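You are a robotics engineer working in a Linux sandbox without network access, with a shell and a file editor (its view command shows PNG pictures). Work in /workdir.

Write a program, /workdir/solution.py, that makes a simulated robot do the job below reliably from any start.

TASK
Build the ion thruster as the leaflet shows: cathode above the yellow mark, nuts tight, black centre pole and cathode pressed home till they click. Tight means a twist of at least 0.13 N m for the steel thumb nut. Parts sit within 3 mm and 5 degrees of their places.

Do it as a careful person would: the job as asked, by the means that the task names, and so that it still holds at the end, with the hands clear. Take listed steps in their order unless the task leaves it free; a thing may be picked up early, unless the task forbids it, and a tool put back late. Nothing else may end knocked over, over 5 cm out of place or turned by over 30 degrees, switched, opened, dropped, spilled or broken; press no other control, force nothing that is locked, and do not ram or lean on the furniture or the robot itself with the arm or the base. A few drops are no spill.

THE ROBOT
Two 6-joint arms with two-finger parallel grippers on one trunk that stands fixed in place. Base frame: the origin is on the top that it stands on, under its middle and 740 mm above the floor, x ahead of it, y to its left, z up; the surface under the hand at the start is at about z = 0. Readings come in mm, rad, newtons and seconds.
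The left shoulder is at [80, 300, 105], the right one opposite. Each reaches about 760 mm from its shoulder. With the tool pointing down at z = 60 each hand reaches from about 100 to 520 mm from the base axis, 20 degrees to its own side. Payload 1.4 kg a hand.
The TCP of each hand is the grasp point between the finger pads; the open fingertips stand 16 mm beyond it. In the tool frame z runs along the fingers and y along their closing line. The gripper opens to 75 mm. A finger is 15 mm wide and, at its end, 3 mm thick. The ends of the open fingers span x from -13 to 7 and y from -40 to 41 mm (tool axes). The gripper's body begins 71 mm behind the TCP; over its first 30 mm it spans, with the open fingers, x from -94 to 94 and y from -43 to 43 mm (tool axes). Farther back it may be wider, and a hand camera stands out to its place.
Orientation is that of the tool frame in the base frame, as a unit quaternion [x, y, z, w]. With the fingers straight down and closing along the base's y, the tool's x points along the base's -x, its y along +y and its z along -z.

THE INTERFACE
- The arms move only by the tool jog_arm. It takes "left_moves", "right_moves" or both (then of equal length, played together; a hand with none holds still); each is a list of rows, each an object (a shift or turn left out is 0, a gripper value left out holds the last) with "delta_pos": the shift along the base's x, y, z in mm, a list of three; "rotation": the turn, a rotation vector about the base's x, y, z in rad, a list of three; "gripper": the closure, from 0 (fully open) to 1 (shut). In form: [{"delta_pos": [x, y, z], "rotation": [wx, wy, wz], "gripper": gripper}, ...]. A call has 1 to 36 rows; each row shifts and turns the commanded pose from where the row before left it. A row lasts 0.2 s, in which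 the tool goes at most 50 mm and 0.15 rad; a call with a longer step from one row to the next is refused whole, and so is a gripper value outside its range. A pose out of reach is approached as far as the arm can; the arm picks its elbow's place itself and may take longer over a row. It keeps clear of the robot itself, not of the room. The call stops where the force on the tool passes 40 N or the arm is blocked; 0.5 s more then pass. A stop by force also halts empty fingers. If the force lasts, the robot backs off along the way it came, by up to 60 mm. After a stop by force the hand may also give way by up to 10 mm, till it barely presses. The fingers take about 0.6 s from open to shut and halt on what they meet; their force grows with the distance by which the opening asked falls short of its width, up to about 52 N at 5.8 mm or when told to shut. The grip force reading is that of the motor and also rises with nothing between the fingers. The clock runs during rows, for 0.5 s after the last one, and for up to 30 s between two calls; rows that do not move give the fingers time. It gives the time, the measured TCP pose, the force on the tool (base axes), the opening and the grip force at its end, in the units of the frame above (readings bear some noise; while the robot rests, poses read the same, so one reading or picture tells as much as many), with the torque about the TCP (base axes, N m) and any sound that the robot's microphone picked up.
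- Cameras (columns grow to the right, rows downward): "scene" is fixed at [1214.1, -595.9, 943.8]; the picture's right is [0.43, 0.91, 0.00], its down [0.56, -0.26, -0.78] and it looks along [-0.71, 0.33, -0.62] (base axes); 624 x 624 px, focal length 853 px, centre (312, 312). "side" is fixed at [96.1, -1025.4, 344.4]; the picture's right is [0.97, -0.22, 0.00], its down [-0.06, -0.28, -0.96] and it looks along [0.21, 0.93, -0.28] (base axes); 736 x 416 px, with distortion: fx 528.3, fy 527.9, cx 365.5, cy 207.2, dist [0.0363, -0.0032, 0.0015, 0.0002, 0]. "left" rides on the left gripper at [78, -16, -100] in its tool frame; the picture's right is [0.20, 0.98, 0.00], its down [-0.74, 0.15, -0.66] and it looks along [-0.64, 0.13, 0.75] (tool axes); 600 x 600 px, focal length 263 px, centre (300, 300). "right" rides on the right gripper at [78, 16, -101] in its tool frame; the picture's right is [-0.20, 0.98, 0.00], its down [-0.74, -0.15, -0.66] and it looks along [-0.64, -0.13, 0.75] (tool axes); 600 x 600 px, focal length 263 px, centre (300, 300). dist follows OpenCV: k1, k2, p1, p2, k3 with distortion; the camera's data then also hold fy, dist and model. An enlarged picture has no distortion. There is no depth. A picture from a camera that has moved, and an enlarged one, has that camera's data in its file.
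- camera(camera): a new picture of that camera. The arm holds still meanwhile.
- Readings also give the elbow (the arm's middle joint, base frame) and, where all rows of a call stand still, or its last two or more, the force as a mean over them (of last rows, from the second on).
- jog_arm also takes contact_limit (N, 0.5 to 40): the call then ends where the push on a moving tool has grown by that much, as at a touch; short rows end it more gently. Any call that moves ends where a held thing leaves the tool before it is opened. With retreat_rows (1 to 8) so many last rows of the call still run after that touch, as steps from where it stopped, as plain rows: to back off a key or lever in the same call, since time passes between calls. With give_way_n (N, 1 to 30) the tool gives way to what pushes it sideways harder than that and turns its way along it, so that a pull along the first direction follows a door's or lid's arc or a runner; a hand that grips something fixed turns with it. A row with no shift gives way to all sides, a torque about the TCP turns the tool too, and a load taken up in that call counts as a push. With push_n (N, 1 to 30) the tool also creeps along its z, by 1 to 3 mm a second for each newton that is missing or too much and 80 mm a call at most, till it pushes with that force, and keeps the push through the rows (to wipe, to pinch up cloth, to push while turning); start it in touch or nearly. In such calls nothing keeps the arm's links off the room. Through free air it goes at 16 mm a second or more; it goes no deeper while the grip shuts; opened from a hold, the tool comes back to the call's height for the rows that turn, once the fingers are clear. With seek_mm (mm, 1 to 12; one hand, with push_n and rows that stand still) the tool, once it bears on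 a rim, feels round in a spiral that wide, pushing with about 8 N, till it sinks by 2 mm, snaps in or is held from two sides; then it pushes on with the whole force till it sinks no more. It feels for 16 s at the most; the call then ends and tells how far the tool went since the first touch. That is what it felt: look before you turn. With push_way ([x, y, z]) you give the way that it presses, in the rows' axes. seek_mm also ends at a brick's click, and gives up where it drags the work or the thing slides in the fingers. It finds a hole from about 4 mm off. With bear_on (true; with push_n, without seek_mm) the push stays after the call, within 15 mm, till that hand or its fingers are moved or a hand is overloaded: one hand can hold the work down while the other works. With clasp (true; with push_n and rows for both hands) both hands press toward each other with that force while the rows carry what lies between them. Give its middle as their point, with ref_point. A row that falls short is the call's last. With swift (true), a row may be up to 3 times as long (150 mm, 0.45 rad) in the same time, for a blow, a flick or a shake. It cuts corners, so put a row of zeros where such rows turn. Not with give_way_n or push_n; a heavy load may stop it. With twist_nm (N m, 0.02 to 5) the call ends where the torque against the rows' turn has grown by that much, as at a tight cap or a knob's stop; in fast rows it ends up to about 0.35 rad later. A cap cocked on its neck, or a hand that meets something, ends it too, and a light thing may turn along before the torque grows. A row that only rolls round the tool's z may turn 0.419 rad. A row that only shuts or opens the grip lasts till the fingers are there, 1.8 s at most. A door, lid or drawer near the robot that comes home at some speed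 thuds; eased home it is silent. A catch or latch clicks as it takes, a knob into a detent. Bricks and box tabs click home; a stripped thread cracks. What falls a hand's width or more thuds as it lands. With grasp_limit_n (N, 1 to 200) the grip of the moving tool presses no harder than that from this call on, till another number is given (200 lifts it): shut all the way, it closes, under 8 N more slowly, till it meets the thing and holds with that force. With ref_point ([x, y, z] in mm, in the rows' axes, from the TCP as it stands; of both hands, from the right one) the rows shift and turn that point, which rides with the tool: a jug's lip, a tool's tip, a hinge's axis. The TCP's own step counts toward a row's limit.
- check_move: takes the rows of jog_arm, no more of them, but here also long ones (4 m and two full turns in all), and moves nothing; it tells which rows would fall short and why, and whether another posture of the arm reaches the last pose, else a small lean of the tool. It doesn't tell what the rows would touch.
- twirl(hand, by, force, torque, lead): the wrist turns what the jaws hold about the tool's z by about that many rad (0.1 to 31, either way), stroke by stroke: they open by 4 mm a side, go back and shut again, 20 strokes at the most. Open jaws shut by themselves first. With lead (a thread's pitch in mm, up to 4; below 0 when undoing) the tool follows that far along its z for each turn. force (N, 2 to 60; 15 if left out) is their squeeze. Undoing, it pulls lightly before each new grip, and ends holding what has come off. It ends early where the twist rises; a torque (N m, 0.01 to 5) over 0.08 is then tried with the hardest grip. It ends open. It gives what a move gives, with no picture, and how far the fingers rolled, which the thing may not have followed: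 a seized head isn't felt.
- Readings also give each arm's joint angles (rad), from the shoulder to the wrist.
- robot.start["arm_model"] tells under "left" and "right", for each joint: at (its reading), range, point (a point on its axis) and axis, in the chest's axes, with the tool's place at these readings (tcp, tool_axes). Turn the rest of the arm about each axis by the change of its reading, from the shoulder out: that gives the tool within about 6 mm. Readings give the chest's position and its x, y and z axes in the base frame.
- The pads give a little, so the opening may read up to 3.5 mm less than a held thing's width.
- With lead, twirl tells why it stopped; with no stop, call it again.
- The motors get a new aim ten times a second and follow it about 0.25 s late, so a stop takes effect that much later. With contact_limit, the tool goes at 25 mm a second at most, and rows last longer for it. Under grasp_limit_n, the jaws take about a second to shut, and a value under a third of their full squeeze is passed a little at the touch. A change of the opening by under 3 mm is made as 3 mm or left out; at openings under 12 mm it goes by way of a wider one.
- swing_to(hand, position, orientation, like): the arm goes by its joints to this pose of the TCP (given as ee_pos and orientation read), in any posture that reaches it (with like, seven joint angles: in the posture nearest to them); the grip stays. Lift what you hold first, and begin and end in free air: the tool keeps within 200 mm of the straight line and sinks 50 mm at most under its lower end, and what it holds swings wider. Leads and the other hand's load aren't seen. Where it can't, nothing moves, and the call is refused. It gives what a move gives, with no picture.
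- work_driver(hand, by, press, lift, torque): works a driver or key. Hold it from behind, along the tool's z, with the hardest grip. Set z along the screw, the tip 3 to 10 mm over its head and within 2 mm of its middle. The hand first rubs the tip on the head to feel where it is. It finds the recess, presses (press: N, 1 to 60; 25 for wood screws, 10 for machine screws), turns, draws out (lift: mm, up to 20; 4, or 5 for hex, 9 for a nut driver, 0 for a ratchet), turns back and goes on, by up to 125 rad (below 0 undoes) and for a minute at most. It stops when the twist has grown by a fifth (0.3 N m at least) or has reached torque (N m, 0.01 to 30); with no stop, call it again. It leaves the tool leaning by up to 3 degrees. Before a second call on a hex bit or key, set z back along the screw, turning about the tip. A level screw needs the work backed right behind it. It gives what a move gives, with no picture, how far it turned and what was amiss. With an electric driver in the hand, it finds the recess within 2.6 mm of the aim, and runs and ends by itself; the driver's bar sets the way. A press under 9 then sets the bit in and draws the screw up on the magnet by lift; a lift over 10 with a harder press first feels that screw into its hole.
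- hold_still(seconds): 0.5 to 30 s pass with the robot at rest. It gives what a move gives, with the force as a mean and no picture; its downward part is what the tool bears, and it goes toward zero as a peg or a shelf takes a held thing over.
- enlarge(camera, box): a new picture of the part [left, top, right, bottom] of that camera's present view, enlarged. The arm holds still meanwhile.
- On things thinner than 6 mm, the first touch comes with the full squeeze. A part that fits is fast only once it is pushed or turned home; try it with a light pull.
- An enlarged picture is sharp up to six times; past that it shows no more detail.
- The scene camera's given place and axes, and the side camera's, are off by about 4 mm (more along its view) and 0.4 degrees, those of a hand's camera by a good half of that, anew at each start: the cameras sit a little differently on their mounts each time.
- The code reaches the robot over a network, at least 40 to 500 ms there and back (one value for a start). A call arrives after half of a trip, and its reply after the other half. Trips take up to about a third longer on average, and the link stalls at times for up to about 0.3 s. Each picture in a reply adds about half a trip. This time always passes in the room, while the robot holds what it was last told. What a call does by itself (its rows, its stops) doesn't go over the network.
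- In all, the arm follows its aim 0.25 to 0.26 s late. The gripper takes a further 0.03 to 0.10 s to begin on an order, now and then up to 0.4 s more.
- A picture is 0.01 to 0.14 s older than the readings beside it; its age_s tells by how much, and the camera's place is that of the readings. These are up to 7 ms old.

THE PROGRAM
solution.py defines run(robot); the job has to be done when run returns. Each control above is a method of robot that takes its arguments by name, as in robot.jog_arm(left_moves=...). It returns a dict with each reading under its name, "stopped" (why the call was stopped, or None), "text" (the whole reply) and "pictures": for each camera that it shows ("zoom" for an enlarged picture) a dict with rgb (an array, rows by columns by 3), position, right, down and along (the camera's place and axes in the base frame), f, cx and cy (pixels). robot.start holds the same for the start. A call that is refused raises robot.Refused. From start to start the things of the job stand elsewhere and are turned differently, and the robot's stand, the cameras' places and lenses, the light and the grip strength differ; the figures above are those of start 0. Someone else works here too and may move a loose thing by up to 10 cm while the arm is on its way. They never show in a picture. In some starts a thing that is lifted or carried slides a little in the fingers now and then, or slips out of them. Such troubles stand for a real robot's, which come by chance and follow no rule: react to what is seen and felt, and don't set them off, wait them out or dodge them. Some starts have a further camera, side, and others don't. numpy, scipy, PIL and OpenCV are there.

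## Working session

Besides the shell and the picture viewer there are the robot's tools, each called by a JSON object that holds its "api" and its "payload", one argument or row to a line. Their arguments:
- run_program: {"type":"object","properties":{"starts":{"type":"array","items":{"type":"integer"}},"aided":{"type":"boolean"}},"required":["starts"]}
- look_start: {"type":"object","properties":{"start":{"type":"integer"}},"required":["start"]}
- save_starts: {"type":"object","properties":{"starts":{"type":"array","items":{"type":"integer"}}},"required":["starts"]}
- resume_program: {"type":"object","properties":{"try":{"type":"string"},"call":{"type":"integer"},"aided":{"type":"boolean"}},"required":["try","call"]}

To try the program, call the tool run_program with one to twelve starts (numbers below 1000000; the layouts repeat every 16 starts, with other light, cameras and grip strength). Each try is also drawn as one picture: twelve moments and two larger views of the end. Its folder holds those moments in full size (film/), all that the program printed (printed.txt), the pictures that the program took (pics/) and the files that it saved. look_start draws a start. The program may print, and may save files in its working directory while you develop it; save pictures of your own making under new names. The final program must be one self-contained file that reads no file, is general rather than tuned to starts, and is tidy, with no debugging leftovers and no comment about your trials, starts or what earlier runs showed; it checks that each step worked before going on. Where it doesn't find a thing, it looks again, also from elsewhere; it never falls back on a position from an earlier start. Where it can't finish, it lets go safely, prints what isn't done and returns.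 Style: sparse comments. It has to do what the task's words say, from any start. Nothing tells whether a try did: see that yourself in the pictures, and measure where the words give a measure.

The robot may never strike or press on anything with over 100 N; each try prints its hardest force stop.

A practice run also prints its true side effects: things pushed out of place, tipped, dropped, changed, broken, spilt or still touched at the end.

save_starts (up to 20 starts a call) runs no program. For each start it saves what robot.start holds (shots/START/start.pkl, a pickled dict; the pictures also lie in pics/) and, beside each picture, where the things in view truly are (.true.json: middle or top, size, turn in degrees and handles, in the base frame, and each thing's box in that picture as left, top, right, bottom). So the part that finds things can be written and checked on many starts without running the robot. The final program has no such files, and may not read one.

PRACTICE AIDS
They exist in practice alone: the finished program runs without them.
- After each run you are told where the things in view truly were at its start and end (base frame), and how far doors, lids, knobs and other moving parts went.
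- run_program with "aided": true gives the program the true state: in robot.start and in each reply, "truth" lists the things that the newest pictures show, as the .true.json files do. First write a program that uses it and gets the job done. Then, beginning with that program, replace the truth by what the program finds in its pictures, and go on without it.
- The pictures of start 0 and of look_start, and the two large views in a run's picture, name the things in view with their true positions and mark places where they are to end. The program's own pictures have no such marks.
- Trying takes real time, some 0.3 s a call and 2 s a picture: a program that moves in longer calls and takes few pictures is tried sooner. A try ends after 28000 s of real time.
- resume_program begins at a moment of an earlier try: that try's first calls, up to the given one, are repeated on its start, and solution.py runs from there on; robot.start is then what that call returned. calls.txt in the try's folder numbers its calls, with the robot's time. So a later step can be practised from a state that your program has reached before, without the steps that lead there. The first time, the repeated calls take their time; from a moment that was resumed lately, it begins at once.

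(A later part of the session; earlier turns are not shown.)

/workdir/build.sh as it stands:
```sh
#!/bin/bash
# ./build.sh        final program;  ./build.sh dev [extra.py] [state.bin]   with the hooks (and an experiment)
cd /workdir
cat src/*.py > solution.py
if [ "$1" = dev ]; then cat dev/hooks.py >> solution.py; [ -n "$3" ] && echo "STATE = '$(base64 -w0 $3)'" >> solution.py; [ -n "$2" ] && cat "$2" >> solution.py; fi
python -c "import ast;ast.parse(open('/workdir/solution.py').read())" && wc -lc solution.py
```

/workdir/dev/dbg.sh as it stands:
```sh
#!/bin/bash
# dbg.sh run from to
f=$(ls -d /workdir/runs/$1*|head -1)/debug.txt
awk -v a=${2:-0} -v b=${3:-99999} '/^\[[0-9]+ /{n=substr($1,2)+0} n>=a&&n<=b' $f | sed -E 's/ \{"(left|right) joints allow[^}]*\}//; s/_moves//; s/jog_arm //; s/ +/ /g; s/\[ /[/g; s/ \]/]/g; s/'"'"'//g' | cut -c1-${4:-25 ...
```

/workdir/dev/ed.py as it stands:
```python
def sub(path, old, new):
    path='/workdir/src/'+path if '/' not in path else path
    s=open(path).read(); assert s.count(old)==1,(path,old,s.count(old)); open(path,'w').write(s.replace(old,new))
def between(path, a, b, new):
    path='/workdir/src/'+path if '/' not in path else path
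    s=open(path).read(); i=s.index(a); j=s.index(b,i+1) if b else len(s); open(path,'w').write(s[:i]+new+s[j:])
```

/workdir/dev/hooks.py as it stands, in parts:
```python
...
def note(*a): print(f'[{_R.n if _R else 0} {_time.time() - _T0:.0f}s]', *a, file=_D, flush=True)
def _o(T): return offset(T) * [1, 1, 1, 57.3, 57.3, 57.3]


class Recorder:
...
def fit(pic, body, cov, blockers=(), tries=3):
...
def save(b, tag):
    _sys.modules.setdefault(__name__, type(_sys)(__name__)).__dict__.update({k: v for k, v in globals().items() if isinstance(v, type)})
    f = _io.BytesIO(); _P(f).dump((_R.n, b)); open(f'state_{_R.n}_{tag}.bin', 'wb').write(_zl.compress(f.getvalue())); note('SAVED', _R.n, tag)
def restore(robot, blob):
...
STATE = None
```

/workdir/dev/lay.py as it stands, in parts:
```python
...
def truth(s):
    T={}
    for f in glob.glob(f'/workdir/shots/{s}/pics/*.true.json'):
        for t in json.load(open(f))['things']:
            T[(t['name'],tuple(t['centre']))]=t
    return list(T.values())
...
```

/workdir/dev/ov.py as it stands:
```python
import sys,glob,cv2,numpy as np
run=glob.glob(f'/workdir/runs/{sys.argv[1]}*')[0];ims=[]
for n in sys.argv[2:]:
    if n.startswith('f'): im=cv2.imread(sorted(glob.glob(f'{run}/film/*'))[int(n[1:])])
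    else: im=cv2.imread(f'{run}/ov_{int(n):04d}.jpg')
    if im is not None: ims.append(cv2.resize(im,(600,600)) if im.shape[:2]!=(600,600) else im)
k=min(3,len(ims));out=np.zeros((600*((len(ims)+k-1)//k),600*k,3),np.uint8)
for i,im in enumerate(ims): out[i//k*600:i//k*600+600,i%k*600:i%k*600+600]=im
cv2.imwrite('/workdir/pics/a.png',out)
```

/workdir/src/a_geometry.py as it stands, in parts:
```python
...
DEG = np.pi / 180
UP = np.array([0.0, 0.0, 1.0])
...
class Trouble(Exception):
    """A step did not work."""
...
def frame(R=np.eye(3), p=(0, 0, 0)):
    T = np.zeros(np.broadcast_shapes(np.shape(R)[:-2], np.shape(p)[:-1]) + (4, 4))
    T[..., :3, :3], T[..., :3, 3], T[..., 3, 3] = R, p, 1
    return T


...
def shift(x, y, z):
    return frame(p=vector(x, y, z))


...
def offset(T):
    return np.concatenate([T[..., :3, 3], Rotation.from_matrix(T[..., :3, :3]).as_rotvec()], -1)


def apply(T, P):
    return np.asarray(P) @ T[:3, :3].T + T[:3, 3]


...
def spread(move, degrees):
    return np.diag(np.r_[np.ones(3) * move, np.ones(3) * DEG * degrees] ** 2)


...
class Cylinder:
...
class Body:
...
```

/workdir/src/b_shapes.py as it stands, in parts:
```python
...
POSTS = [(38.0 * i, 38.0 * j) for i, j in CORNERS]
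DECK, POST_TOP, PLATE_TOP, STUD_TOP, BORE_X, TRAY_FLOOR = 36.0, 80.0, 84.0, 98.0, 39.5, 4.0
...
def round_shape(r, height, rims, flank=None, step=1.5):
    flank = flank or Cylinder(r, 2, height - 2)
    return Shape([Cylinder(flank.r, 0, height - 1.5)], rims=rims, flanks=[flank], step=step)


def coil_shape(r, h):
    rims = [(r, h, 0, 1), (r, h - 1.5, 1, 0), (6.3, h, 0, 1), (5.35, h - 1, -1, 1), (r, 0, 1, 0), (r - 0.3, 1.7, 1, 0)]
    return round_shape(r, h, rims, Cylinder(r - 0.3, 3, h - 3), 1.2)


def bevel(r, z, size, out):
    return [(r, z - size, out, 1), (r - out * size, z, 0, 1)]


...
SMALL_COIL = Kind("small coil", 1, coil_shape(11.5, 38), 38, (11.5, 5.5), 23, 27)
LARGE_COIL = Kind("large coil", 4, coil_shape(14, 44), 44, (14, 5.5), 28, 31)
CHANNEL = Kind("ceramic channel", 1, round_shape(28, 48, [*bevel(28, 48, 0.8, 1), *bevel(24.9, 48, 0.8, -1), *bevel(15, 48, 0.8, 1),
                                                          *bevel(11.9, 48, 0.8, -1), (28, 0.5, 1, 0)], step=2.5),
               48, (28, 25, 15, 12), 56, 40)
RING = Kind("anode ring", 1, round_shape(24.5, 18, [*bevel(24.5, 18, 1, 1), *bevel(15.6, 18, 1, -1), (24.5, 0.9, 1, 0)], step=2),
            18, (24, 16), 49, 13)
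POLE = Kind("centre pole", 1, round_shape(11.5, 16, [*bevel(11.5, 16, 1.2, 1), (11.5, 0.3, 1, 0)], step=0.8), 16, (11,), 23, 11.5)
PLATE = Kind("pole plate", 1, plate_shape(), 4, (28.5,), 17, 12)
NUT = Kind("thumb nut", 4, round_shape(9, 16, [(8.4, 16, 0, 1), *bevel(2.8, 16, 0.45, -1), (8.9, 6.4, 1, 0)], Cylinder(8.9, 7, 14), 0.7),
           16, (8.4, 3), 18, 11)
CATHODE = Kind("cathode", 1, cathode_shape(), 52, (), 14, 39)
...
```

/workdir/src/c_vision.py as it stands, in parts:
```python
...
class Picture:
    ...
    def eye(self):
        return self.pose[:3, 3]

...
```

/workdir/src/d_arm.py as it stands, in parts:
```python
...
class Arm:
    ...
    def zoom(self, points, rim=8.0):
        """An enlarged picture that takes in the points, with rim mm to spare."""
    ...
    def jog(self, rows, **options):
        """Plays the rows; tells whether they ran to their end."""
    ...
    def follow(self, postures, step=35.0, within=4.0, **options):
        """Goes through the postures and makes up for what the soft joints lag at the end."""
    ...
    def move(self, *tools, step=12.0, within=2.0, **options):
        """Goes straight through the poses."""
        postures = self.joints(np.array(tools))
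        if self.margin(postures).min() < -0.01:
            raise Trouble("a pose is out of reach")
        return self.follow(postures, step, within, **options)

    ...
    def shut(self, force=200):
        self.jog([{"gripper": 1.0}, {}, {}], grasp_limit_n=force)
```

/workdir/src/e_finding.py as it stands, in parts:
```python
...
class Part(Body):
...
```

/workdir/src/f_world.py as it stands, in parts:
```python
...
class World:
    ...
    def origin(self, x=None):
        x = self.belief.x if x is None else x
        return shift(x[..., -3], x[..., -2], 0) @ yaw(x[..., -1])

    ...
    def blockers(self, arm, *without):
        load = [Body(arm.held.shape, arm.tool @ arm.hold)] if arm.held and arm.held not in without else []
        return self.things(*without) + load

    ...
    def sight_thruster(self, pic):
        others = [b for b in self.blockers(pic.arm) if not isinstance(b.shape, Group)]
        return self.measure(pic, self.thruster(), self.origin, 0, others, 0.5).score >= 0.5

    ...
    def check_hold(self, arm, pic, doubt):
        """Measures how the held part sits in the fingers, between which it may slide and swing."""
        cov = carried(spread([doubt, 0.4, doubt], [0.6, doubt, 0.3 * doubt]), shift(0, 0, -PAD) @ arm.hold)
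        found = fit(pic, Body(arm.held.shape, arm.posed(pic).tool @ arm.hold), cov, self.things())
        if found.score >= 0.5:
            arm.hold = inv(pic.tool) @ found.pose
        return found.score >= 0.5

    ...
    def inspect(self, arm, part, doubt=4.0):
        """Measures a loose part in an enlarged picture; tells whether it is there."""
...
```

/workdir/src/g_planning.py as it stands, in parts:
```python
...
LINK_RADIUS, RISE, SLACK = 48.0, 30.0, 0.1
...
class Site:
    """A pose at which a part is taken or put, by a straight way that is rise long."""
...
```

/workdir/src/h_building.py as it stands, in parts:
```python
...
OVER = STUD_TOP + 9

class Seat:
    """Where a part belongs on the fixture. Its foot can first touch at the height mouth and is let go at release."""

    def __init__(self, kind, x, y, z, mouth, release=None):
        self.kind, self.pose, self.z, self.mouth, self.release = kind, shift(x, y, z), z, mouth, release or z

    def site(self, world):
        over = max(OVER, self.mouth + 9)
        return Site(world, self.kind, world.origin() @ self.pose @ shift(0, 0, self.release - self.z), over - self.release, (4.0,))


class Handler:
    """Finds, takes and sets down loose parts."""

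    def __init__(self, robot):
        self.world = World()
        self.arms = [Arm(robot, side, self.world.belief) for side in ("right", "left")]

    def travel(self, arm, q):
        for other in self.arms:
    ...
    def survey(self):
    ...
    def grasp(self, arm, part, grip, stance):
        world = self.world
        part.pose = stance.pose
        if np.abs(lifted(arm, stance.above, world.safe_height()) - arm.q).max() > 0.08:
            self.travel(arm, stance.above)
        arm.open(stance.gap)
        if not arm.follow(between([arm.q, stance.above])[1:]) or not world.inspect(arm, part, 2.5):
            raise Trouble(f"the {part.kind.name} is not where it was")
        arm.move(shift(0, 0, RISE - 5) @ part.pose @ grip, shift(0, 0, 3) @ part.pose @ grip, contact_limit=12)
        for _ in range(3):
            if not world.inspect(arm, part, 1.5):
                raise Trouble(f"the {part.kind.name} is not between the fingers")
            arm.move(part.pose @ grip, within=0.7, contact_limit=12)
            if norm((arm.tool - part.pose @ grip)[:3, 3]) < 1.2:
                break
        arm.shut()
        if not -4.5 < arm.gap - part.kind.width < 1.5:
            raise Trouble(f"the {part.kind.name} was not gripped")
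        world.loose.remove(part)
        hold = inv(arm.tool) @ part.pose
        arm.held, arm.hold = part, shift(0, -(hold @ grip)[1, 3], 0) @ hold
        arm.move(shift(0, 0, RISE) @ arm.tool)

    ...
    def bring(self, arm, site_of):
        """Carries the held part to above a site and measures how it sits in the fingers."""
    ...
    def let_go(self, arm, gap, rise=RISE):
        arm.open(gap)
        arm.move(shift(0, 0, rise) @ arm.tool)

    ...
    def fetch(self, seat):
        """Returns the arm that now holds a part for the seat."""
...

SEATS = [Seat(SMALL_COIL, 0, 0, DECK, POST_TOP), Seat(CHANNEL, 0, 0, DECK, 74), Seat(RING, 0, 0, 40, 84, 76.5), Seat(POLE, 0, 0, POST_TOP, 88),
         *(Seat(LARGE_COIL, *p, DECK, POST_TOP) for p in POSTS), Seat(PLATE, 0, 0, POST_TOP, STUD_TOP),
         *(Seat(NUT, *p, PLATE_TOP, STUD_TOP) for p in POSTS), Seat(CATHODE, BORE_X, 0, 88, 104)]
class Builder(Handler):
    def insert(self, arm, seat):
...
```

View /workdir/pics/a.png

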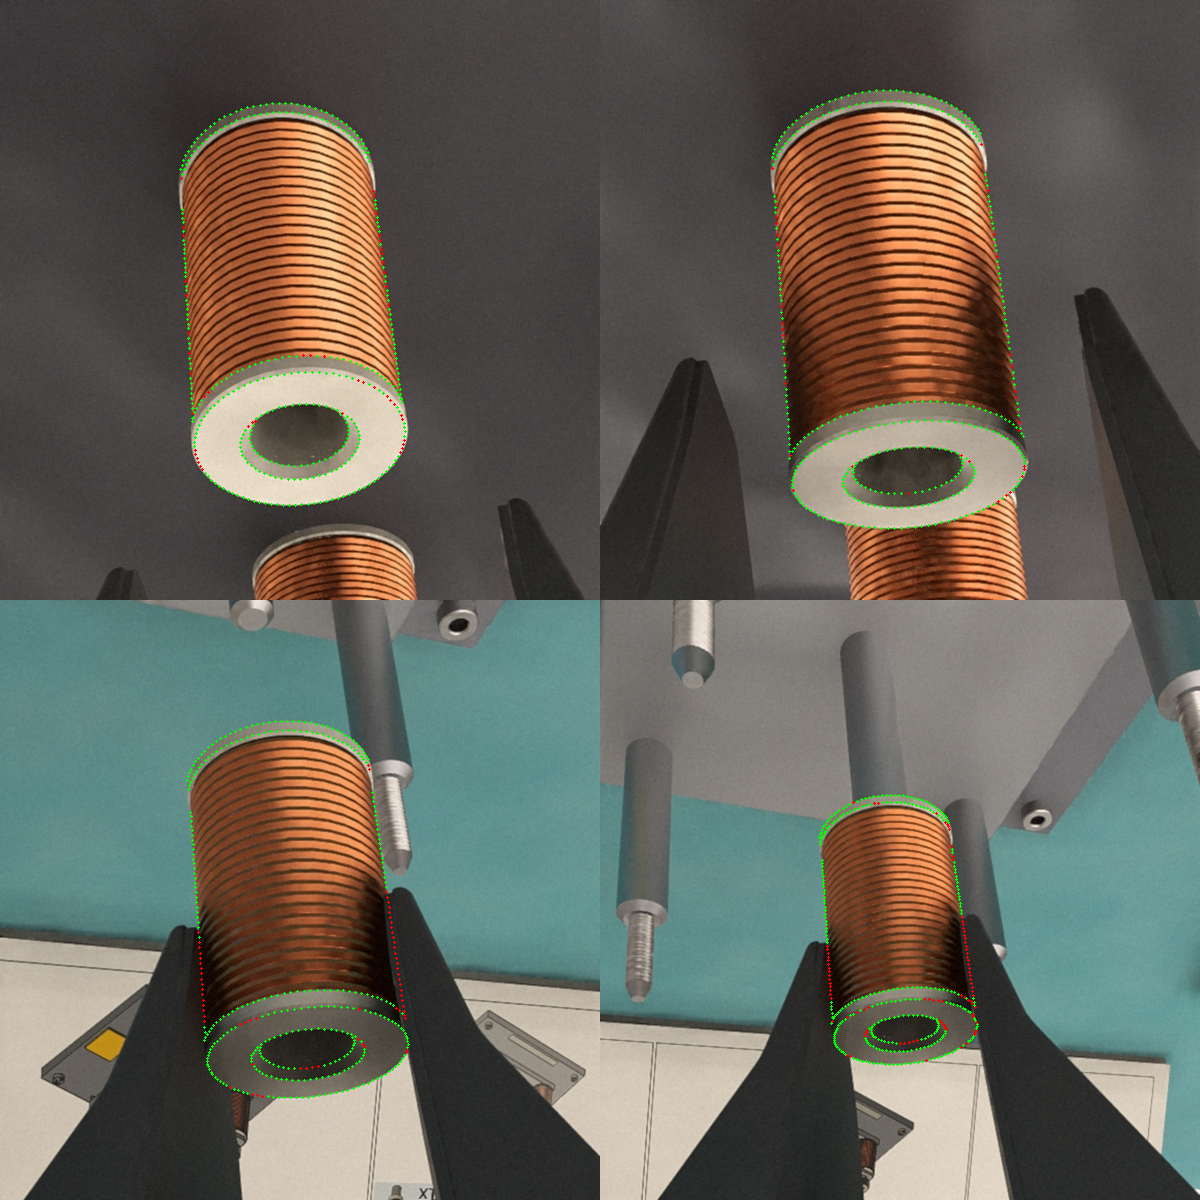

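```bash
cd /workdir/dev && cat > e1.py <<'E'
from ed import *
sub('b_shapes.py','''    rims = [(r, h, 0, 1), (r, h - 1.5, 1, 0), (6.3, h, 0, 1), (5.35, h - 1, -1, 1), (r, 0, 1, 0), (r - 0.3, 1.7, 1, 0)]
    return round_shape(r, h, rims, Cylinder(r - 0.3, 3, h - 3), 1.2)''','''    rims = [(r - 0.3, h, 0, 1), (r, h - 1.8, 1, 0), *bevel(5.3, h, 1.03, -1), (r, 0.25, 1, 0), (r, 1.7, 1, 0)]
    return round_shape(r, h, rims, Cylinder(r - 0.25, 3, h - 3), 1.2)''')
between('h_building.py','class Seat:','class Handler:','''class Seat:
    """Where a part belongs, on the fixture or on the part of the kind on. Its foot enters at mouth above that and is let go at drop."""

    def __init__(self, kind, x, y, z, mouth, drop=0.0, on=None):
        self.kind, self.local, self.mouth, self.drop, self.on = kind, shift(x, y, z), mouth, drop, on

    def pose(self, world):
        return world.origin() @ next((p.pose for p in world.built if p.kind is self.on), np.eye(4)) @ self.local

    def site(self, world):
        pose = shift(0, 0, self.drop) @ self.pose(world)
        return Site(world, self.kind, pose, max(OVER - pose[2, 3], self.mouth - self.drop + 9), (4.0,))


''')
between('h_building.py','        arm.move(shift(0, 0, RISE - 5) @ part.pose @ grip','        arm.shut()','''        arm.move(shift(0, 0, RISE - 5) @ part.pose @ grip, shift(0, 0, 7) @ part.pose @ grip, contact_limit=12)
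        if not world.inspect(arm, part, 1.5):
            raise Trouble(f"the {part.kind.name} is not between the fingers")
        arm.move(part.pose @ grip, contact_limit=12)
''')
between('h_building.py','SEATS = [',None,'''SEATS = [Seat(SMALL_COIL, 0, 0, DECK, 44), Seat(CHANNEL, 0, 0, DECK, 40), Seat(RING, 0, 0, 4, 44, 36.5, CHANNEL), Seat(POLE, 0, 0, POST_TOP, 8),
         *(Seat(LARGE_COIL, *p, DECK, 44) for p in POSTS), Seat(PLATE, 0, 0, POST_TOP, 18),
         *(Seat(NUT, *p, PLATE_TOP, 14) for p in POSTS), Seat(CATHODE, BORE_X, 0, 8, 16, on=PLATE)]


class Fitting:
    """Puts the part that an arm holds into its seat."""

    def __init__(self, world, arm, seat, stance):
        self.world, self.arm, self.seat, self.part = world, arm, seat, arm.held
        self.spin = frame((inv(seat.pose(world)) @ stance.pose)[:3, :3])

    def tool(self, height):
        return self.seat.pose(self.world) @ shift(0, 0, height) @ self.spin @ inv(self.arm.hold)

    @property
    def miss(self):
        return offset(inv(self.seat.pose(self.world) @ self.spin) @ self.arm.tool @ self.arm.hold)

    def look(self):
        arm = self.arm
        P = apply(arm.tool @ arm.hold, self.part.shape.points)
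        pic = arm.zoom(np.vstack([P, P - 10 * UP]), 25)
        return self.world.sight_thruster(pic) & self.world.check_hold(arm, pic, 1.0)

    def line_up(self):
        """The joints stick in small moves, so each correction is made on a way down."""
        for patience in range(4):
            self.arm.move(self.tool(self.seat.mouth + 9), self.tool(self.seat.mouth + 2.5), contact_limit=12)
            if self.look() and norm(self.miss[:2]) < 0.6 + 0.1 * patience and norm(self.miss[3:]) < 1.2 * DEG:
                return

    def lower(self):
        arm, seat = self.arm, self.seat
        arm.move(self.tool(seat.mouth - 4), step=2, within=5, contact_limit=8)
        if self.miss[2] < seat.mouth - 2:
            arm.move(self.tool(seat.drop - 1), step=5, within=5, contact_limit=8)
        return self.miss[2]


class Builder(Handler):
    def confirm(self, arm, seat):
        """Measures how the part sits at its seat."""
        world = self.world
        body = Body(seat.kind.shape, seat.pose(world))
        pic = arm.zoom(body.points, 30)
        world.built.append(Part(seat.kind, inv(world.origin()) @ body.pose))
        world.sight_thruster(pic)
        part = world.built.pop()
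        found = fit(pic, Body(part.shape, seat.pose(world)), spread([0.7, 0.7, 2], 0.7), world.blockers(arm))
        part.pose = inv(world.origin()) @ found.pose
        return part
''')
E
python e1.py && cd .. && cat > dev/exp4.py <<'E'
def run(robot):
    try:
        if STATE: b = restore(robot, STATE)
        else:
            b = Builder(Recorder(robot)); b.survey(); save(b, 'survey')
        w = b.world
        for seat in SEATS[len(w.built):4]:
            for k in range(3):
                try: arm = b.fetch(seat); break
                except Trouble: pass
            part = arm.held
            stance = b.bring(arm, lambda: seat.site(w))
            arm.follow(between([arm.q, stance.above])[1:])
            f = Fitting(w, arm, seat, stance)
            try:
                f.line_up(); note('MISS', f.miss * [1, 1, 1, 57, 57, 57])
                save(b, 'lined')
                note('LOWER', f.lower(), f.miss * [1, 1, 1, 57, 57, 57])
                if seat.kind is POLE:
                    for n in (12, 28):
                        arm.jog([{}] * 10, push_n=n, push_way=[0, 0, -1]); note('PRESS', f.miss, arm.reply['text'][-400:])
            except Lost: note('LOST')
            b.let_go(arm, stance.gap, 30)
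            part = b.confirm(arm, seat); note('CONFIRM', _o(part.pose))
            if seat.kind is RING: part.pose = w.built[1].pose @ seat.local
            w.built.append(part)
            save(b, 'built')
    except Exception:
        note(_tb.format_exc()); print(_tb.format_exc()[-300:])
E
./build.sh dev dev/exp4.py runs/012_start0/state_62_survey.bin
```

```text
   1676 1271699 solution.py
```

{"api": "resume_program", "payload": {
  "try": "012_start0",
  "call": 62
}}

```text
start 0: the program ran to its end; ended at 102 s after 0 calls; force stops 0; side effects: none; picture: runs/014_start0/film.png
truly, at the start (base frame, mm): small coil middle [337.0, 168.0, 23.0], turned -63.0 degrees; ceramic channel middle [196.0, -317.0, 28.0], turned -86.0 degrees; anode ring middle [332.0, -302.0, 13.0], turned -86.0 degrees; large coil middle [303.0, 235.0, 26.0], turned -63.0 degrees; large coil middle [371.0, 101.0, 26.0], turned -63.0 degrees; large coil middle [386.0, 237.0, 26.0], turned -63.0 degrees; large coil middle [422.0, 166.0, 26.0], turned -63.0 degrees; pole plate middle [322.0, -426.0, 16.0], turned -86.0 degrees; steel thumb nut middle [232.0, 203.0, 12.0], turned -63.0 degrees; steel thumb nut middle [256.0, 156.0, 12.0], turned -63.0 degrees; steel thumb nut middle [279.0, 110.0, 12.0], turned -63.0 degrees; steel thumb nut middle [302.0, 63.0, 12.0], turned -63.0 degrees; centre pole middle [198.0, -399.0, 12.0], turned -86.0 degrees; hollow cathode middle [299.0, -542.0, 8.0], turned -25.0 degrees; black kit tray middle [337.0, 168.0, 6.0], turned -63.0 degrees; blue kit tray middle [269.0, -384.0, 6.0], turned -86.0 degrees
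truly, at the end (base frame, mm): small coil middle [337.0, 168.0, 23.0], turned -63.0 degrees; ceramic channel middle [196.0, -317.0, 28.0], turned -86.0 degrees; anode ring middle [332.0, -302.0, 13.0], turned -86.0 degrees; large coil middle [303.0, 235.0, 26.0], turned -63.0 degrees; large coil middle [371.0, 101.0, 26.0], turned -63.0 degrees; large coil middle [386.0, 237.0, 26.0], turned -63.0 degrees; large coil middle [422.0, 166.0, 26.0], turned -63.0 degrees; pole plate middle [322.0, -426.0, 16.0], turned -86.0 degrees; steel thumb nut middle [232.0, 203.0, 12.0], turned -63.0 degrees; steel thumb nut middle [256.0, 156.0, 12.0], turned -63.0 degrees; steel thumb nut middle [279.0, 110.0, 12.0], turned -63.0 degrees; steel thumb nut middle [302.0, 63.0, 12.0], turned -63.0 degrees; centre pole middle [198.0, -399.0, 12.0], turned -86.0 degrees; hollow cathode middle [299.0, -542.0, 8.0], turned -25.0 degrees; cathode holder middle [202.0, -467.0, 16.0], turned -86.0 degrees; blue kit tray middle [269.0, -384.0, 6.0], turned -86.0 degrees
 in g
    note(name, *map(_show, a))
    ~~~~^^^^^^^^^^^^^^^^^^^^^^
  File "solution.py", line 1594, in _show
    if isinstance(v, Seat): return f'seat {v.kind.name}{v.pose[:3, 3]}'
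                                                        ~~~~~~^^^^^^^
TypeError: 'method' object is not subscriptable
```

```bash
cd /workdir && sed -i "s/seat {v.kind.name}{v.pose\[:3, 3\]}/seat {v.kind.name}{v.local[:3, 3]}/" dev/hooks.py && ./build.sh dev dev/exp4.py runs/012_start0/state_62_survey.bin
```

```text
   1676 1271700 solution.py
```

{"api": "resume_program", "payload": {
  "try": "012_start0",
  "call": 62
}}

```text
start 0: the program ran to its end; ended at 260 s after 110 calls; force stops 0; side effects: none; picture: runs/015_start0/film.png
truly, at the start (base frame, mm): small coil middle [337.0, 168.0, 23.0], turned -63.0 degrees; ceramic channel middle [196.0, -317.0, 28.0], turned -86.0 degrees; anode ring middle [332.0, -302.0, 13.0], turned -86.0 degrees; large coil middle [303.0, 235.0, 26.0], turned -63.0 degrees; large coil middle [371.0, 101.0, 26.0], turned -63.0 degrees; large coil middle [386.0, 237.0, 26.0], turned -63.0 degrees; large coil middle [422.0, 166.0, 26.0], turned -63.0 degrees; pole plate middle [322.0, -426.0, 16.0], turned -86.0 degrees; steel thumb nut middle [232.0, 203.0, 12.0], turned -63.0 degrees; steel thumb nut middle [256.0, 156.0, 12.0], turned -63.0 degrees; steel thumb nut middle [279.0, 110.0, 12.0], turned -63.0 degrees; steel thumb nut middle [302.0, 63.0, 12.0], turned -63.0 degrees; centre pole middle [198.0, -399.0, 12.0], turned -86.0 degrees; hollow cathode middle [299.0, -542.0, 8.0], turned -25.0 degrees; black kit tray middle [337.0, 168.0, 6.0], turned -63.0 degrees; blue kit tray middle [269.0, -384.0, 6.0], turned -86.0 degrees
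truly, at the end (base frame, mm): ceramic channel middle [347.0, -105.0, 62.0], turned 115.0 degrees; anode ring middle [347.0, -105.0, 51.0], turned -55.0 degrees; large coil middle [303.0, 235.0, 26.0], turned -63.0 degrees; large coil middle [371.0, 101.0, 26.0], turned -63.0 degrees; large coil middle [386.0, 237.0, 26.0], turned -63.0 degrees; large coil middle [422.0, 166.0, 26.0], turned -63.0 degrees; pole plate middle [322.0, -426.0, 16.0], turned -86.0 degrees; steel thumb nut middle [232.0, 203.0, 12.0], turned -63.0 degrees; steel thumb nut middle [256.0, 156.0, 12.0], turned -63.0 degrees; steel thumb nut middle [279.0, 110.0, 12.0], turned -63.0 degrees; steel thumb nut middle [302.0, 63.0, 12.0], turned -63.0 degrees; centre pole middle [347.0, -105.0, 90.0], turned -6.0 degrees; hollow cathode middle [299.0, -542.0, 8.0], turned -25.0 degrees; black kit tray middle [337.0, 168.0, 6.0], turned -63.0 degrees; leaflet middle [668.0, -69.0, 133.0], turned -89.0 degrees; blue kit tray middle [269.0, -384.0, 6.0], turned -86.0 degrees
```

```bash
cd /workdir && dev/dbg.sh 015 63 200 230 | grep -vE "plan|locate|scan|bring|fetch|let_go|confirm "
```

```text
[63 5s] {right: 36} [368.4 126.3 148.4] F [-1.5 -1.8 -1.2] M [0.05 -0.02 -0.02] gap 75.1 
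[64 6s] {right: 3} [322.2 172.7 149.8] F [-1.2 -3.3 -1.1] M [0.02 0.02 0.] gap 75.1 
[65 7s] fit recheck match large coil 0.69/278 [4.34 1.75 3.57 0.06 -0.4 0.] at [373.4 104. 4.] f=263
[66 8s] fit inspect match large coil 0.71/277 [5.66 2.04 3.25 0.21 -2.21 0.] at [374.7 104.3 3.7] f=940
[66 8s] fit inspect match large coil 0.78/276 [4.67 1.82 3.33 -0.08 -0.82 0.] at [373.8 104.1 3.8] f=940
[66 10s] grasp right small coil@[339. 170. 23.] [-4.9 0. 38. 0. 156. 0.] opt(cost=0.00 above=[1.05 0.9 0.71 1.05 -0.01 0.03] gap=37.00)
[67 11s] {right: 1} [321.7 172.9 148.1] F [1.1 1.7 0.8] M [-0.02 0.04 -0.01] gap 37.1 
[68 12s] {right: 2} [328.7 176.8 86.9] F [-2.1 -3.7 -1.4] M [0.04 0.01 -0.01] gap 37.1 
[69 13s] fit inspect match small coil 0.87/237 [0.16 -0.66 0.09 0.01 -0.34 0.] at [340. 169.9 4.1] f=1361
[70 14s] {right: 3, contact_limit: 12} [329. 174.2 57.7] F [1. 1.4 0.6] M [-0.02 0.03 -0.03] gap 37.1 
[71 14s] {right: 1, contact_limit: 12} [329.8 175.6 62.1] F [-1.4 -2. -1.4] M [-0.02 0. 0.02] gap 37.1 
[72 15s] fit inspect match small coil 0.91/236 [-0.18 0.84 0.19 0.01 -0.05 -0.] at [339.1 170. 4.2] f=1435
[73 16s] {right: 1, contact_limit: 12} [328.8 175.3 53.3] F [1.2 2.2 -0.2] M [-0.01 0.02 -0.02] gap 37.1 
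[74 17s] {right: 3, grasp_limit_n: 200} [328.6 175.1 53.7] F [-0.3 -1. 0.6] M [0.02 0. -0.03] gap 22.0 
[75 19s] {right: 3} [328.1 172.8 84.8] F [-3.7 -4. -2.7] M [0.09 -0.02 -0.02] gap 22.0 
[76 23s] {right: 16} [340. -102.3 163.7] F [2.5 1.3 -0.6] M [-0.02 0.05 0.] gap 22.0 
[77 24s] fit sight_thruster measure thruster 0.87/568 [0.52 1.64 0.51 0.07 0.01 -0.18] at [348.9 -104.4 0.5] f=481
[79 26s] {right: 1} [341. -101.6 153.7] F [-1.1 -0.3 -1.] M [0.01 -0.01 -0.02] gap 22.0 
[80 28s] {right: 3, contact_limit: 12} [341.1 -100.1 129.] F [0.4 0.7 0.] M [-0.01 0.02 0.] gap 22.0 
[81 29s] fit sight_thruster measure thruster 0.92/184 [-0.42 -0.35 -0.39 0.13 -0.07 0.12] at [347.2 -103.7 -0.4] f=867
[81 29s] fit look check_hold small coil 0.92/176 [-0.04 0.02 0.02 0.02 -0.01 0.01] at [347.2 -103.8 83.2] f=867
[81 29s] MISS [0.06 0.47 47.13 0.04 0.04 -0.2]
[81 29s] SAVED 81 lined
[82 31s] {right: 4, contact_limit: 8} [341.6 -101. 120.6] F [-0.2 -0.4 -1.] M [0.01 0.04 0.01] gap 22.0 
[83 33s] {right: 8, contact_limit: 8} [341.5 -100.2 81.3] F [-1.1 -1.4 0.7] M [-0.01 0.03 -0.01] gap 22.0 
[83 33s] LOWER -0.43154966277812434 [-0.17 -0.45 -0.43 -0.03 0.03 0.14]
[84 34s] {right: 1} [342.3 -99.4 81.7] F [-0.1 -0.3 -0.1] M [0.02 -0.01 0.05] gap 31.0 
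[85 35s] {right: 3} [342.5 -98.6 109.1] F [0.1 0.2 -0.8] M [0.03 -0.05 -0.02] gap 31.0 
[86 35s] {right: 1} [342.6 -100. 112.1] F [-0.3 -0.4 -0.4] M [-0.04 0.01 -0.01] gap 31.0 
[87 36s] fit sight_thruster measure thruster 0.72/420 [0.39 -0.3 0.66 0.05 -0.04 -0.08] at [347.1 -104.5 0.7] f=907
[87 36s] CONFIRM [-0.29 0.1 35.96 0.04 0.15 0.]
[87 36s] SAVED 87 built
[88 43s] {right: 15} [189.1 -322.8 153.1] F [-0.1 0.3 0.4] M [-0.03 -0.01 -0.02] gap 31.0 
[89 43s] fit recheck match ceramic channel 0.75/439 [0.37 1.43 -1.23 0.29 0.45 -0.] at [196.1 -316.1 0.9] f=263
[90 44s] fit inspect match ceramic channel 0.78/439 [0.22 1.41 -1.27 0.26 0.39 -0.] at [196. -316.1 0.8] f=1012
[90 47s] grasp right ceramic channel@[197. -316. 26.] [1.7 0. 51.9 -0. -172. -0.] opt(cost=0.02 above=[-0.38 -0.28 2.24 1.27 -0.05 0.5] gap=70.00)
[91 49s] {right: 1} [189.8 -321.9 153.4] F [-0.4 -1. 0.7] M [0. 0.04 0.02] gap 69.9 
[92 50s] {right: 7} [196.3 -324.9 86.5] F [-1.5 1. -0.1] M [-0.01 -0.01 0.] gap 69.9 
[93 51s] fit inspect match ceramic channel 0.71/443 [-1.69 -1.32 -1.14 0.03 -0.1 -0.] at [195.2 -315.8 2.9] f=1128
[93 51s] fit inspect match ceramic channel 0.71/443 [-1.69 -1.32 -1.14 0.03 -0.1 -0.] at [195.2 -315.8 2.9] f=1128
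[94 52s] {right: 3, contact_limit: 12} [196.1 -322.7 63.5] F [0.5 0.1 0.2] M [0. 0. 0.03] gap 69.9 
[95 52s] fit inspect match ceramic channel 0.75/446 [-0.22 -0.11 -0.5 -0.03 -0.05 -0.] at [194.6 -315.5 2.9] f=1081
[96 53s] {right: 1, contact_limit: 12} [195.4 -322.9 53.9] F [0.7 0.5 1.1] M [0.03 0.03 0.01] gap 69.9 
[97 56s] {right: 3, grasp_limit_n: 200} [195.4 -322.3 54.2] F [-0.1 0.1 0.] M [0.01 -0.05 0.02] gap 54.8 
[98 58s] {right: 3} [198.3 -322.8 82.8] F [-0.9 -0.3 -1.5] M [-0.02 -0.01 0.] gap 54.8 
[99 59s] {right: 1} [194.6 -322.6 84.4] F [0.2 0.2 -0.7] M [0.02 0.01 0.01] gap 54.8 
[100 70s] {right: 36} [273.6 -163.1 265.] F [-0.5 -0.3 -2.7] M [0.01 0.02 -0.04] gap 54.8 
[101 77s] {right: 26} [337.6 -98.9 176.5] F [0.5 0. -1.1] M [0.02 0. -0.02] gap 54.8 
[102 78s] fit sight_thruster measure thruster 0.87/513 [0.98 3.03 0.63 0.27 -0.36 0.01] at [349.7 -104.7 0.6] f=603
[104 80s] {right: 1} [344.3 -99. 165.6] F [1. 0.6 -1.] M [-0.01 -0.01 -0.01] gap 54.8 
[105 82s] {right: 3, contact_limit: 12} [345.1 -99.3 135.8] F [0.9 2.1 0.8] M [-0.02 -0.01 0.03] gap 54.8 
[106 83s] fit sight_thruster measure thruster 0.73/245 [0.74 0.12 -0.31 -0.06 0.04 -0.21] at [347.3 -104.5 -0.3] f=752
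[106 83s] fit look check_hold ceramic channel 0.76/411 [-0.01 0.02 0.04 0.02 0. -0.] at [347.5 -104.7 78.2] f=752
[107 85s] {right: 2, contact_limit: 12} [344.3 -99. 136.] F [0.3 -0.4 -0.2] M [-0.03 -0.01 0.01] gap 54.8 
[108 86s] fit sight_thruster measure thruster 0.76/245 [-0.51 -0.6 0.18 -0.05 -0. 0.08] at [346.5 -103.3 0.2] f=752
[108 86s] fit look check_hold ceramic channel 0.76/412 [0. -0.01 -0.01 -0.01 0.01 0.] at [347.1 -104.9 78.7] f=752
[109 87s] {right: 2, contact_limit: 12} [343.8 -98.8 136.1] F [-0.2 0.1 -0.5] M [0.01 -0.01 0.] gap 54.8 
[110 88s] fit sight_thruster measure thruster 0.77/239 [-0.24 0.11 0.02 -0. -0.02 0.05] at [347.2 -103.5 0.] f=752
[110 88s] fit look check_hold ceramic channel 0.77/411 [-0.03 -0.02 -0. -0.03 0.04 0.] at [346.7 -104.4 78.5] f=752
[110 88s] MISS [-0.01 0.47 42.39 -0.02 0.02 -0.03]
[110 88s] SAVED 110 lined
[111 90s] {right: 4, contact_limit: 8} [344.2 -98.4 130.4] F [0.8 0.9 0.3] M [0.03 -0.02 0.04] gap 54.8 
[112 93s] {right: 8, contact_limit: 8} [343.9 -97.3 93.5] F [-1.1 0.1 3.6] M [0.01 -0.03 0.02] gap 54.8 
[112 93s] LOWER -0.1978819215525931 [-0.02 -0.26 -0.2 -0.04 0.13 -0.03]
[113 94s] {right: 1} [344.2 -97.5 92.5] F [-1. 0.7 0.5] M [-0.03 -0.02 0.01] gap 63.8 
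[114 95s] {right: 3} [344.5 -98. 121.5] F [-0.9 -1.1 -0.7] M [0.02 0. -0.02] gap 63.8 
[115 96s] fit sight_thruster measure thruster 0.74/804 [0.3 0.09 0.14 -0.12 -0.1 0.02] at [347.2 -104.1 0.1] f=814
[115 96s] CONFIRM [-0.06 0.24 36.27 0.04 0.04 0.]
[115 96s] SAVED 115 built
[116 100s] {right: 24} [336. -302.5 141.5] F [0.6 -1.1 0.3] M [-0.02 -0.02 -0.01] gap 63.8 
[117 103s] grasp right anode ring@[333. -302. 9.] [0. 0. 25. 0. 180. 0.] opt(cost=0.00 above=[-0.01 0.17 1.9 1.03 0. 0.01] gap=63.00)
[118 105s] {right: 1} [335.6 -302.9 141.3] F [0.3 -0.1 0.5] M [-0.04 -0.01 -0.02] gap 63.8 
[119 106s] {right: 4} [333.3 -302.7 61.2] F [-2. 0.8 -0.5] M [-0.02 0. -0.03] gap 63.8 
[120 106s] fit inspect match anode ring 0.90/287 [-1.23 -0.38 -1.98 -0.07 -0.1 0.] at [331.8 -302. 2.] f=1316
[121 107s] {right: 3, contact_limit: 12} [332.1 -302. 34.9] F [1.2 -0.1 -0.6] M [-0.02 -0.02 -0.04] gap 63.8 
[122 108s] fit inspect match anode ring 0.93/275 [0.21 1.01 -0.21 -0.01 -0.09 0.] at [331.9 -301. 2.6] f=1253
[123 109s] {right: 1, contact_limit: 12} [332.4 -302.1 28.2] F [0.3 -0.7 0.8] M [-0.03 -0.03 -0.01] gap 63.8 
[124 112s] {right: 3, grasp_limit_n: 200} [332.5 -301.8 28.] F [-0.4 -0.2 -0.6] M [0. 0.02 0.04] gap 47.6 
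[125 113s] {right: 3} [333.4 -301.7 57.2] F [-0.4 0.3 -1.6] M [0.01 0. 0.01] gap 47.6 
[126 118s] {right: 14} [343.1 -99.9 147.6] F [-3.6 -1.3 -1.5] M [-0.02 -0.07 -0.05] gap 47.6 
[127 119s] fit sight_thruster measure thruster 0.81/738 [-0.09 0.68 0.51 -0.1 0.07 -0.13] at [347.8 -103.7 0.5] f=556
[129 122s] {right: 1} [346.6 -97.6 135.] F [-0.7 -0.1 -0.3] M [-0.01 -0.02 -0.02] gap 47.6 
[130 124s] {right: 3, contact_limit: 12} [347.3 -98.3 114.6] F [1.5 1. 0.2] M [-0.01 -0.02 -0.01] gap 47.6 
[131 125s] fit sight_thruster measure thruster 0.89/389 [0.53 0.48 0.5 0.05 0.03 -0.14] at [347.6 -104.3 0.5] f=831
[131 125s] fit look check_hold anode ring 0.89/235 [-0.11 0.03 0.11 0.06 0.13 0.] at [347.8 -103.3 86.4] f=831
[132 126s] {right: 2, contact_limit: 12} [345.4 -99.3 114.8] F [1.6 0.8 -0.1] M [-0.01 0.02 -0.01] gap 47.6 
[133 127s] fit sight_thruster measure thruster 0.88/350 [-0.57 -0.14 0.33 0.05 0.01 0.08] at [347. -103.2 0.3] f=822
[133 127s] fit look check_hold anode ring 0.87/236 [0.04 -0.01 -0.02 0.01 -0.03 -0.] at [346.7 -104.8 86.5] f=822
[134 129s] {right: 2, contact_limit: 12} [347.4 -98.1 116.3] F [0. 0.2 0.5] M [0.03 0. 0.02] gap 47.6 
[135 130s] fit sight_thruster measure thruster 0.88/393 [-0.11 -0.15 -0.45 -0.03 -0.02 -0.03] at [347. -103.6 -0.5] f=822
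[135 130s] fit look check_hold anode ring 0.86/236 [-0.01 -0.01 -0. -0.05 0.03 0.] at [348.6 -103.7 88.2] f=822
[136 131s] {right: 2, contact_limit: 12} [345.7 -98.2 113.7] F [0.1 0. 0.8] M [0.01 0. -0.01] gap 47.6 
[137 132s] fit sight_thruster measure thruster 0.87/366 [-0.13 -0.08 0.45 0.01 0.03 -0.05] at [347.1 -103.6 0.5] f=822
[137 132s] fit look check_hold anode ring 0.87/236 [-0.05 -0.01 0.05 -0.03 0.06 0.] at [346.9 -103.8 85.6] f=822
[137 132s] MISS [-0.3 0.05 45.08 0.09 0.08 0.02]
[137 132s] SAVED 137 lined
[138 134s] {right: 3, contact_limit: 8} [345.3 -97.8 109.] F [1.9 1.2 0.3] M [-0.04 0.01 0.02] gap 47.6 
[139 135s] {right: 1, contact_limit: 8} [346. -97.8 103.9] F [-0.5 -0.8 0.9] M [-0.02 0.03 -0.02] gap 47.6 
[139 135s] LOWER 35.403146702172364 [0.09 0.1 35.4 0.1 0.06 0.]
[140 135s] {right: 1} [345.6 -98. 103.5] F [0.3 0.7 0.3] M [0.01 0.04 -0.03] gap 56.5 
[141 136s] {right: 3} [346.1 -98.6 133.8] F [-1.9 -1.1 -0.9] M [0.03 -0.02 -0.01] gap 56.5 
[142 137s] fit sight_thruster measure thruster 0.79/732 [0.27 0.03 0.05 0.09 -0.02 -0.02] at [347.2 -104. 0.] f=1025
[142 137s] CONFIRM [-0.06 0.24 40.27 0.04 0.04 0.]
[142 137s] SAVED 142 built
[143 141s] {right: 21} [197.5 -409.5 156.] F [0. -0.6 0.5] M [-0.01 -0.02 0.03] gap 56.5 
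[145 143s] fit inspect match centre pole 0.84/236 [-2.58 0.77 3.12 -0.16 0.45 -0.] at [198.6 -401.7 0.3] f=1579
[145 144s] grasp right centre pole@[200. -403. 10.] [0. 0. 23.5 0. 180. 0.] opt(cost=0.02 above=[-0.81 -0.24 2.3 1.04 0.02 0.6] gap=37.00)
[146 146s] {right: 1} [197.2 -409.7 155.5] F [0.1 0. -0.5] M [0.05 0.02 -0.01] gap 36.5 
[147 147s] {right: 8} [195.7 -414. 58.] F [-0.8 0.1 -0.1] M [0. -0.03 0.02] gap 36.5 
[148 148s] fit inspect match centre pole 0.85/232 [-2.35 -1.23 -1.42 0.03 -0.63 0.] at [197.9 -400.5 2.6] f=1579
[149 149s] {right: 3, contact_limit: 12} [195.3 -409.7 34.9] F [1.1 -0.4 0.3] M [0. 0. -0.01] gap 36.5 
[150 149s] fit inspect match centre pole 0.89/234 [0.36 -0.21 0.06 0.03 -0. -0.] at [197.8 -400.8 3.2] f=1579
[151 150s] {right: 1, contact_limit: 12} [196. -411.1 26.9] F [0.3 -0.2 0.4] M [0.01 0.02 0.] gap 36.5 
[152 151s] {right: 3, grasp_limit_n: 200} [196.1 -410.7 26.9] F [-0.7 0.4 -0.4] M [0.02 -0.01 0.] gap 21.5 
[153 153s] {right: 3} [194.9 -409.2 56.1] F [-1.9 0.3 -1.4] M [0.02 -0.02 0.05] gap 21.5 
[154 153s] {right: 1} [196.9 -411.8 57.5] F [-1.1 1.5 -1.6] M [0.01 0.03 -0.02] gap 21.5 
[155 162s] {right: 25} [344.5 -99.1 146.8] F [1.9 0.9 0.6] M [0. 0.05 0.02] gap 21.5 
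[156 163s] fit sight_thruster measure thruster 0.80/936 [-0.78 -0.24 0.37 0.03 0.04 0.09] at [346.8 -102.6 0.4] f=603
[158 166s] {right: 1} [347.1 -97.8 133.8] F [0. -0.3 0.6] M [-0.01 0.04 0.02] gap 21.5 
[159 167s] {right: 2, contact_limit: 12} [346.2 -98.2 117.] F [1.1 0.3 0.8] M [0. -0.01 -0.03] gap 21.5 
[160 168s] fit sight_thruster measure thruster 0.67/412 [-0.47 -0.07 0.08 0.24 0.13 -0.04] at [347. -102.9 0.1] f=1067
[160 168s] fit look check_hold centre pole 0.82/138 [-0.02 0.04 0. 0.11 0.05 -0.] at [346.4 -103.9 90.] f=1067
[161 170s] {right: 2, contact_limit: 12} [347.4 -97.1 116.4] F [1.1 0.1 0.5] M [0.02 0.04 -0.01] gap 21.5 
[162 170s] fit sight_thruster measure thruster 0.79/433 [0.06 0.11 -0.17 0.16 0.03 -0.03] at [347.2 -103.5 -0.2] f=1067
[162 170s] fit look check_hold centre pole 0.83/138 [-0.02 -0.07 0.02 -0.2 0.02 0.] at [348. -102.8 89.7] f=1067
[163 172s] {right: 2, contact_limit: 12} [346.2 -97.9 116.1] F [2.7 2. -0.9] M [-0.02 0. 0.02] gap 21.5 
[164 173s] fit sight_thruster measure thruster 0.82/421 [0.38 0.34 0.36 0.18 0.13 -0.15] at [347.4 -103.8 0.4] f=1067
[164 173s] fit look check_hold centre pole 0.85/138 [-0.06 0.05 0.1 0.09 0. -0.] at [346.5 -103.5 89.2] f=1067
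[164 173s] MISS [-0.6 0.24 9.21 -0.02 -0.05 0.02]
[164 173s] SAVED 164 lined
[165 175s] {right: 3, contact_limit: 8} [347.6 -98.5 112.] F [2.2 0.1 3.1] M [0. 0.03 -0.02] gap 21.5 
[166 176s] {right: 2, contact_limit: 8} [347. -98. 106.6] F [1. -0.8 2.4] M [-0.02 0.02 -0.03] gap 21.5 
[166 176s] LOWER -0.22592835951486379 [0.32 -0.03 -0.23 0. -0.31 0.35]
[167 180s] {right: 10, push_n: 12, push_way: [0, 0, -1]} [347. -98. 105.5] F [2.7 0.3 12.6] M [-0.02 0. 0.01] gap 21.5 
[167 180s] PRESS [0.41 0.04 -1.36 0. -0.01 0.01] 2.6]
right_mean force: [2.9, 0.49, 12.03]
right_ft_torque: [-0.02, 0.0, 0.01]
right_finger_gap: 21.5
right_grasp_force: 52.1
right_joint angles: [0.552, 0.398, 0.0, 1.417, 1.271, 1.578, 0.552]
right_elbow: [164.0, -236.0, 347.8]
right joints allow a turn about the tools z of: [1.396, -2.793]
chest position: [-0.2, -0.0, 105.0]
chest axes: [[1.0, 0.0, 0.0001], [0.0, 1.0, 0.0], [-0.0001, 0.0, 1.0]]
[168 184s] {right: 10, push_n: 28, push_way: [0, 0, -1]} [345.5 -98.6 101.1] F [4. -0.6 26.5] M [-0.15 0.04 0.01] gap 21.5 {heard: snap}
[168 184s] PRESS [-1.02 -0.32 -5.81 0.02 -0.01 0.01] e: [3.48, 0.0, 24.79]
right_ft_torque: [-0.15, 0.04, 0.01]
right_finger_gap: 21.5
right_grasp_force: 52.1
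right_joint angles: [0.548, 0.382, 0.0, 1.454, 1.241, 1.567, 0.548]
right_elbow: [160.9, -238.2, 349.9]
right joints allow a turn about the tools z of: [1.396, -2.793]
chest position: [-0.2, -0.0, 105.0]
chest axes: [[1.0, 0.0, 0.0003], [0.0, 1.0, -0.0001], [-0.0003, 0.0001, 1.0]]
heard: snap
[169 187s] {right: 1} [347.4 -98.2 105.9] F [0.2 0. -0.2] M [-0.03 -0.02 -0.03] gap 31.6 
[170 187s] {right: 3} [345.8 -98.2 120.] F [-0.2 -0.9 0.] M [0.02 0. 0.02] gap 31.6 
[171 188s] {right: 2} [347.5 -97.5 134.5] F [1.2 1.6 0.9] M [-0.02 -0.02 0.02] gap 31.6 
[172 189s] fit sight_thruster measure thruster 0.70/732 [-0.23 0.35 0.29 0.08 0.16 -0.08] at [347.4 -103.2 0.3] f=1128
[172 189s] CONFIRM [0.23 0.81 79.11 -0.21 0.06 0.]
[172 189s] SAVED 172 built
```

```bash
cd /workdir && python dev/ov.py 015 87 115 142 160 164 172; python - <<'E'
import sys; sys.path.insert(0,'/workdir/dev')
from lay import truth
for t in truth(0):
    if not any(k in t['name'] for k in ('coil','nut')): print({k:v for k,v in t.items() if k not in('box',)})
E
```

```text
{'name': 'ceramic channel', 'centre': [196.0, -317.0, 28.0], 'size': [56.0, 56.0, 48.0], 'yaw': -86.0, 'tilt': 0, 'foot_top_z': [4.0, 52.0]}
{'name': 'anode ring', 'centre': [332.0, -302.0, 13.0], 'size': [49.0, 49.0, 18.0], 'yaw': -86.0, 'tilt': 0, 'foot_top_z': [4.0, 22.0]}
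{'name': 'pole plate', 'centre': [322.0, -426.0, 16.0], 'size': [96.0, 96.0, 24.0], 'yaw': -86.0, 'tilt': 0, 'foot_top_z': [4.0, 28.0]}
{'name': 'centre pole', 'centre': [198.0, -399.0, 12.0], 'size': [23.0, 23.0, 16.0], 'yaw': -86.0, 'tilt': 0, 'foot_top_z': [4.0, 20.0]}
{'name': 'hollow cathode', 'centre': [299.0, -542.0, 8.0], 'size': [16.0, 16.0, 52.0], 'yaw': -25.0, 'tilt': 92, 'foot_top_z': [-4.0, 20.0]}
{'name': 'black kit tray', 'centre': [337.0, 168.0, 6.0], 'size': [250.0, 250.0, 12.0], 'yaw': -63.0, 'tilt': 0, 'foot_top_z': [0.0, 12.0]}
{'name': 'blue kit tray', 'centre': [269.0, -384.0, 6.0], 'size': [250.0, 250.0, 12.0], 'yaw': -86.0, 'tilt': 0, 'foot_top_z': [0.0, 12.0]}
```

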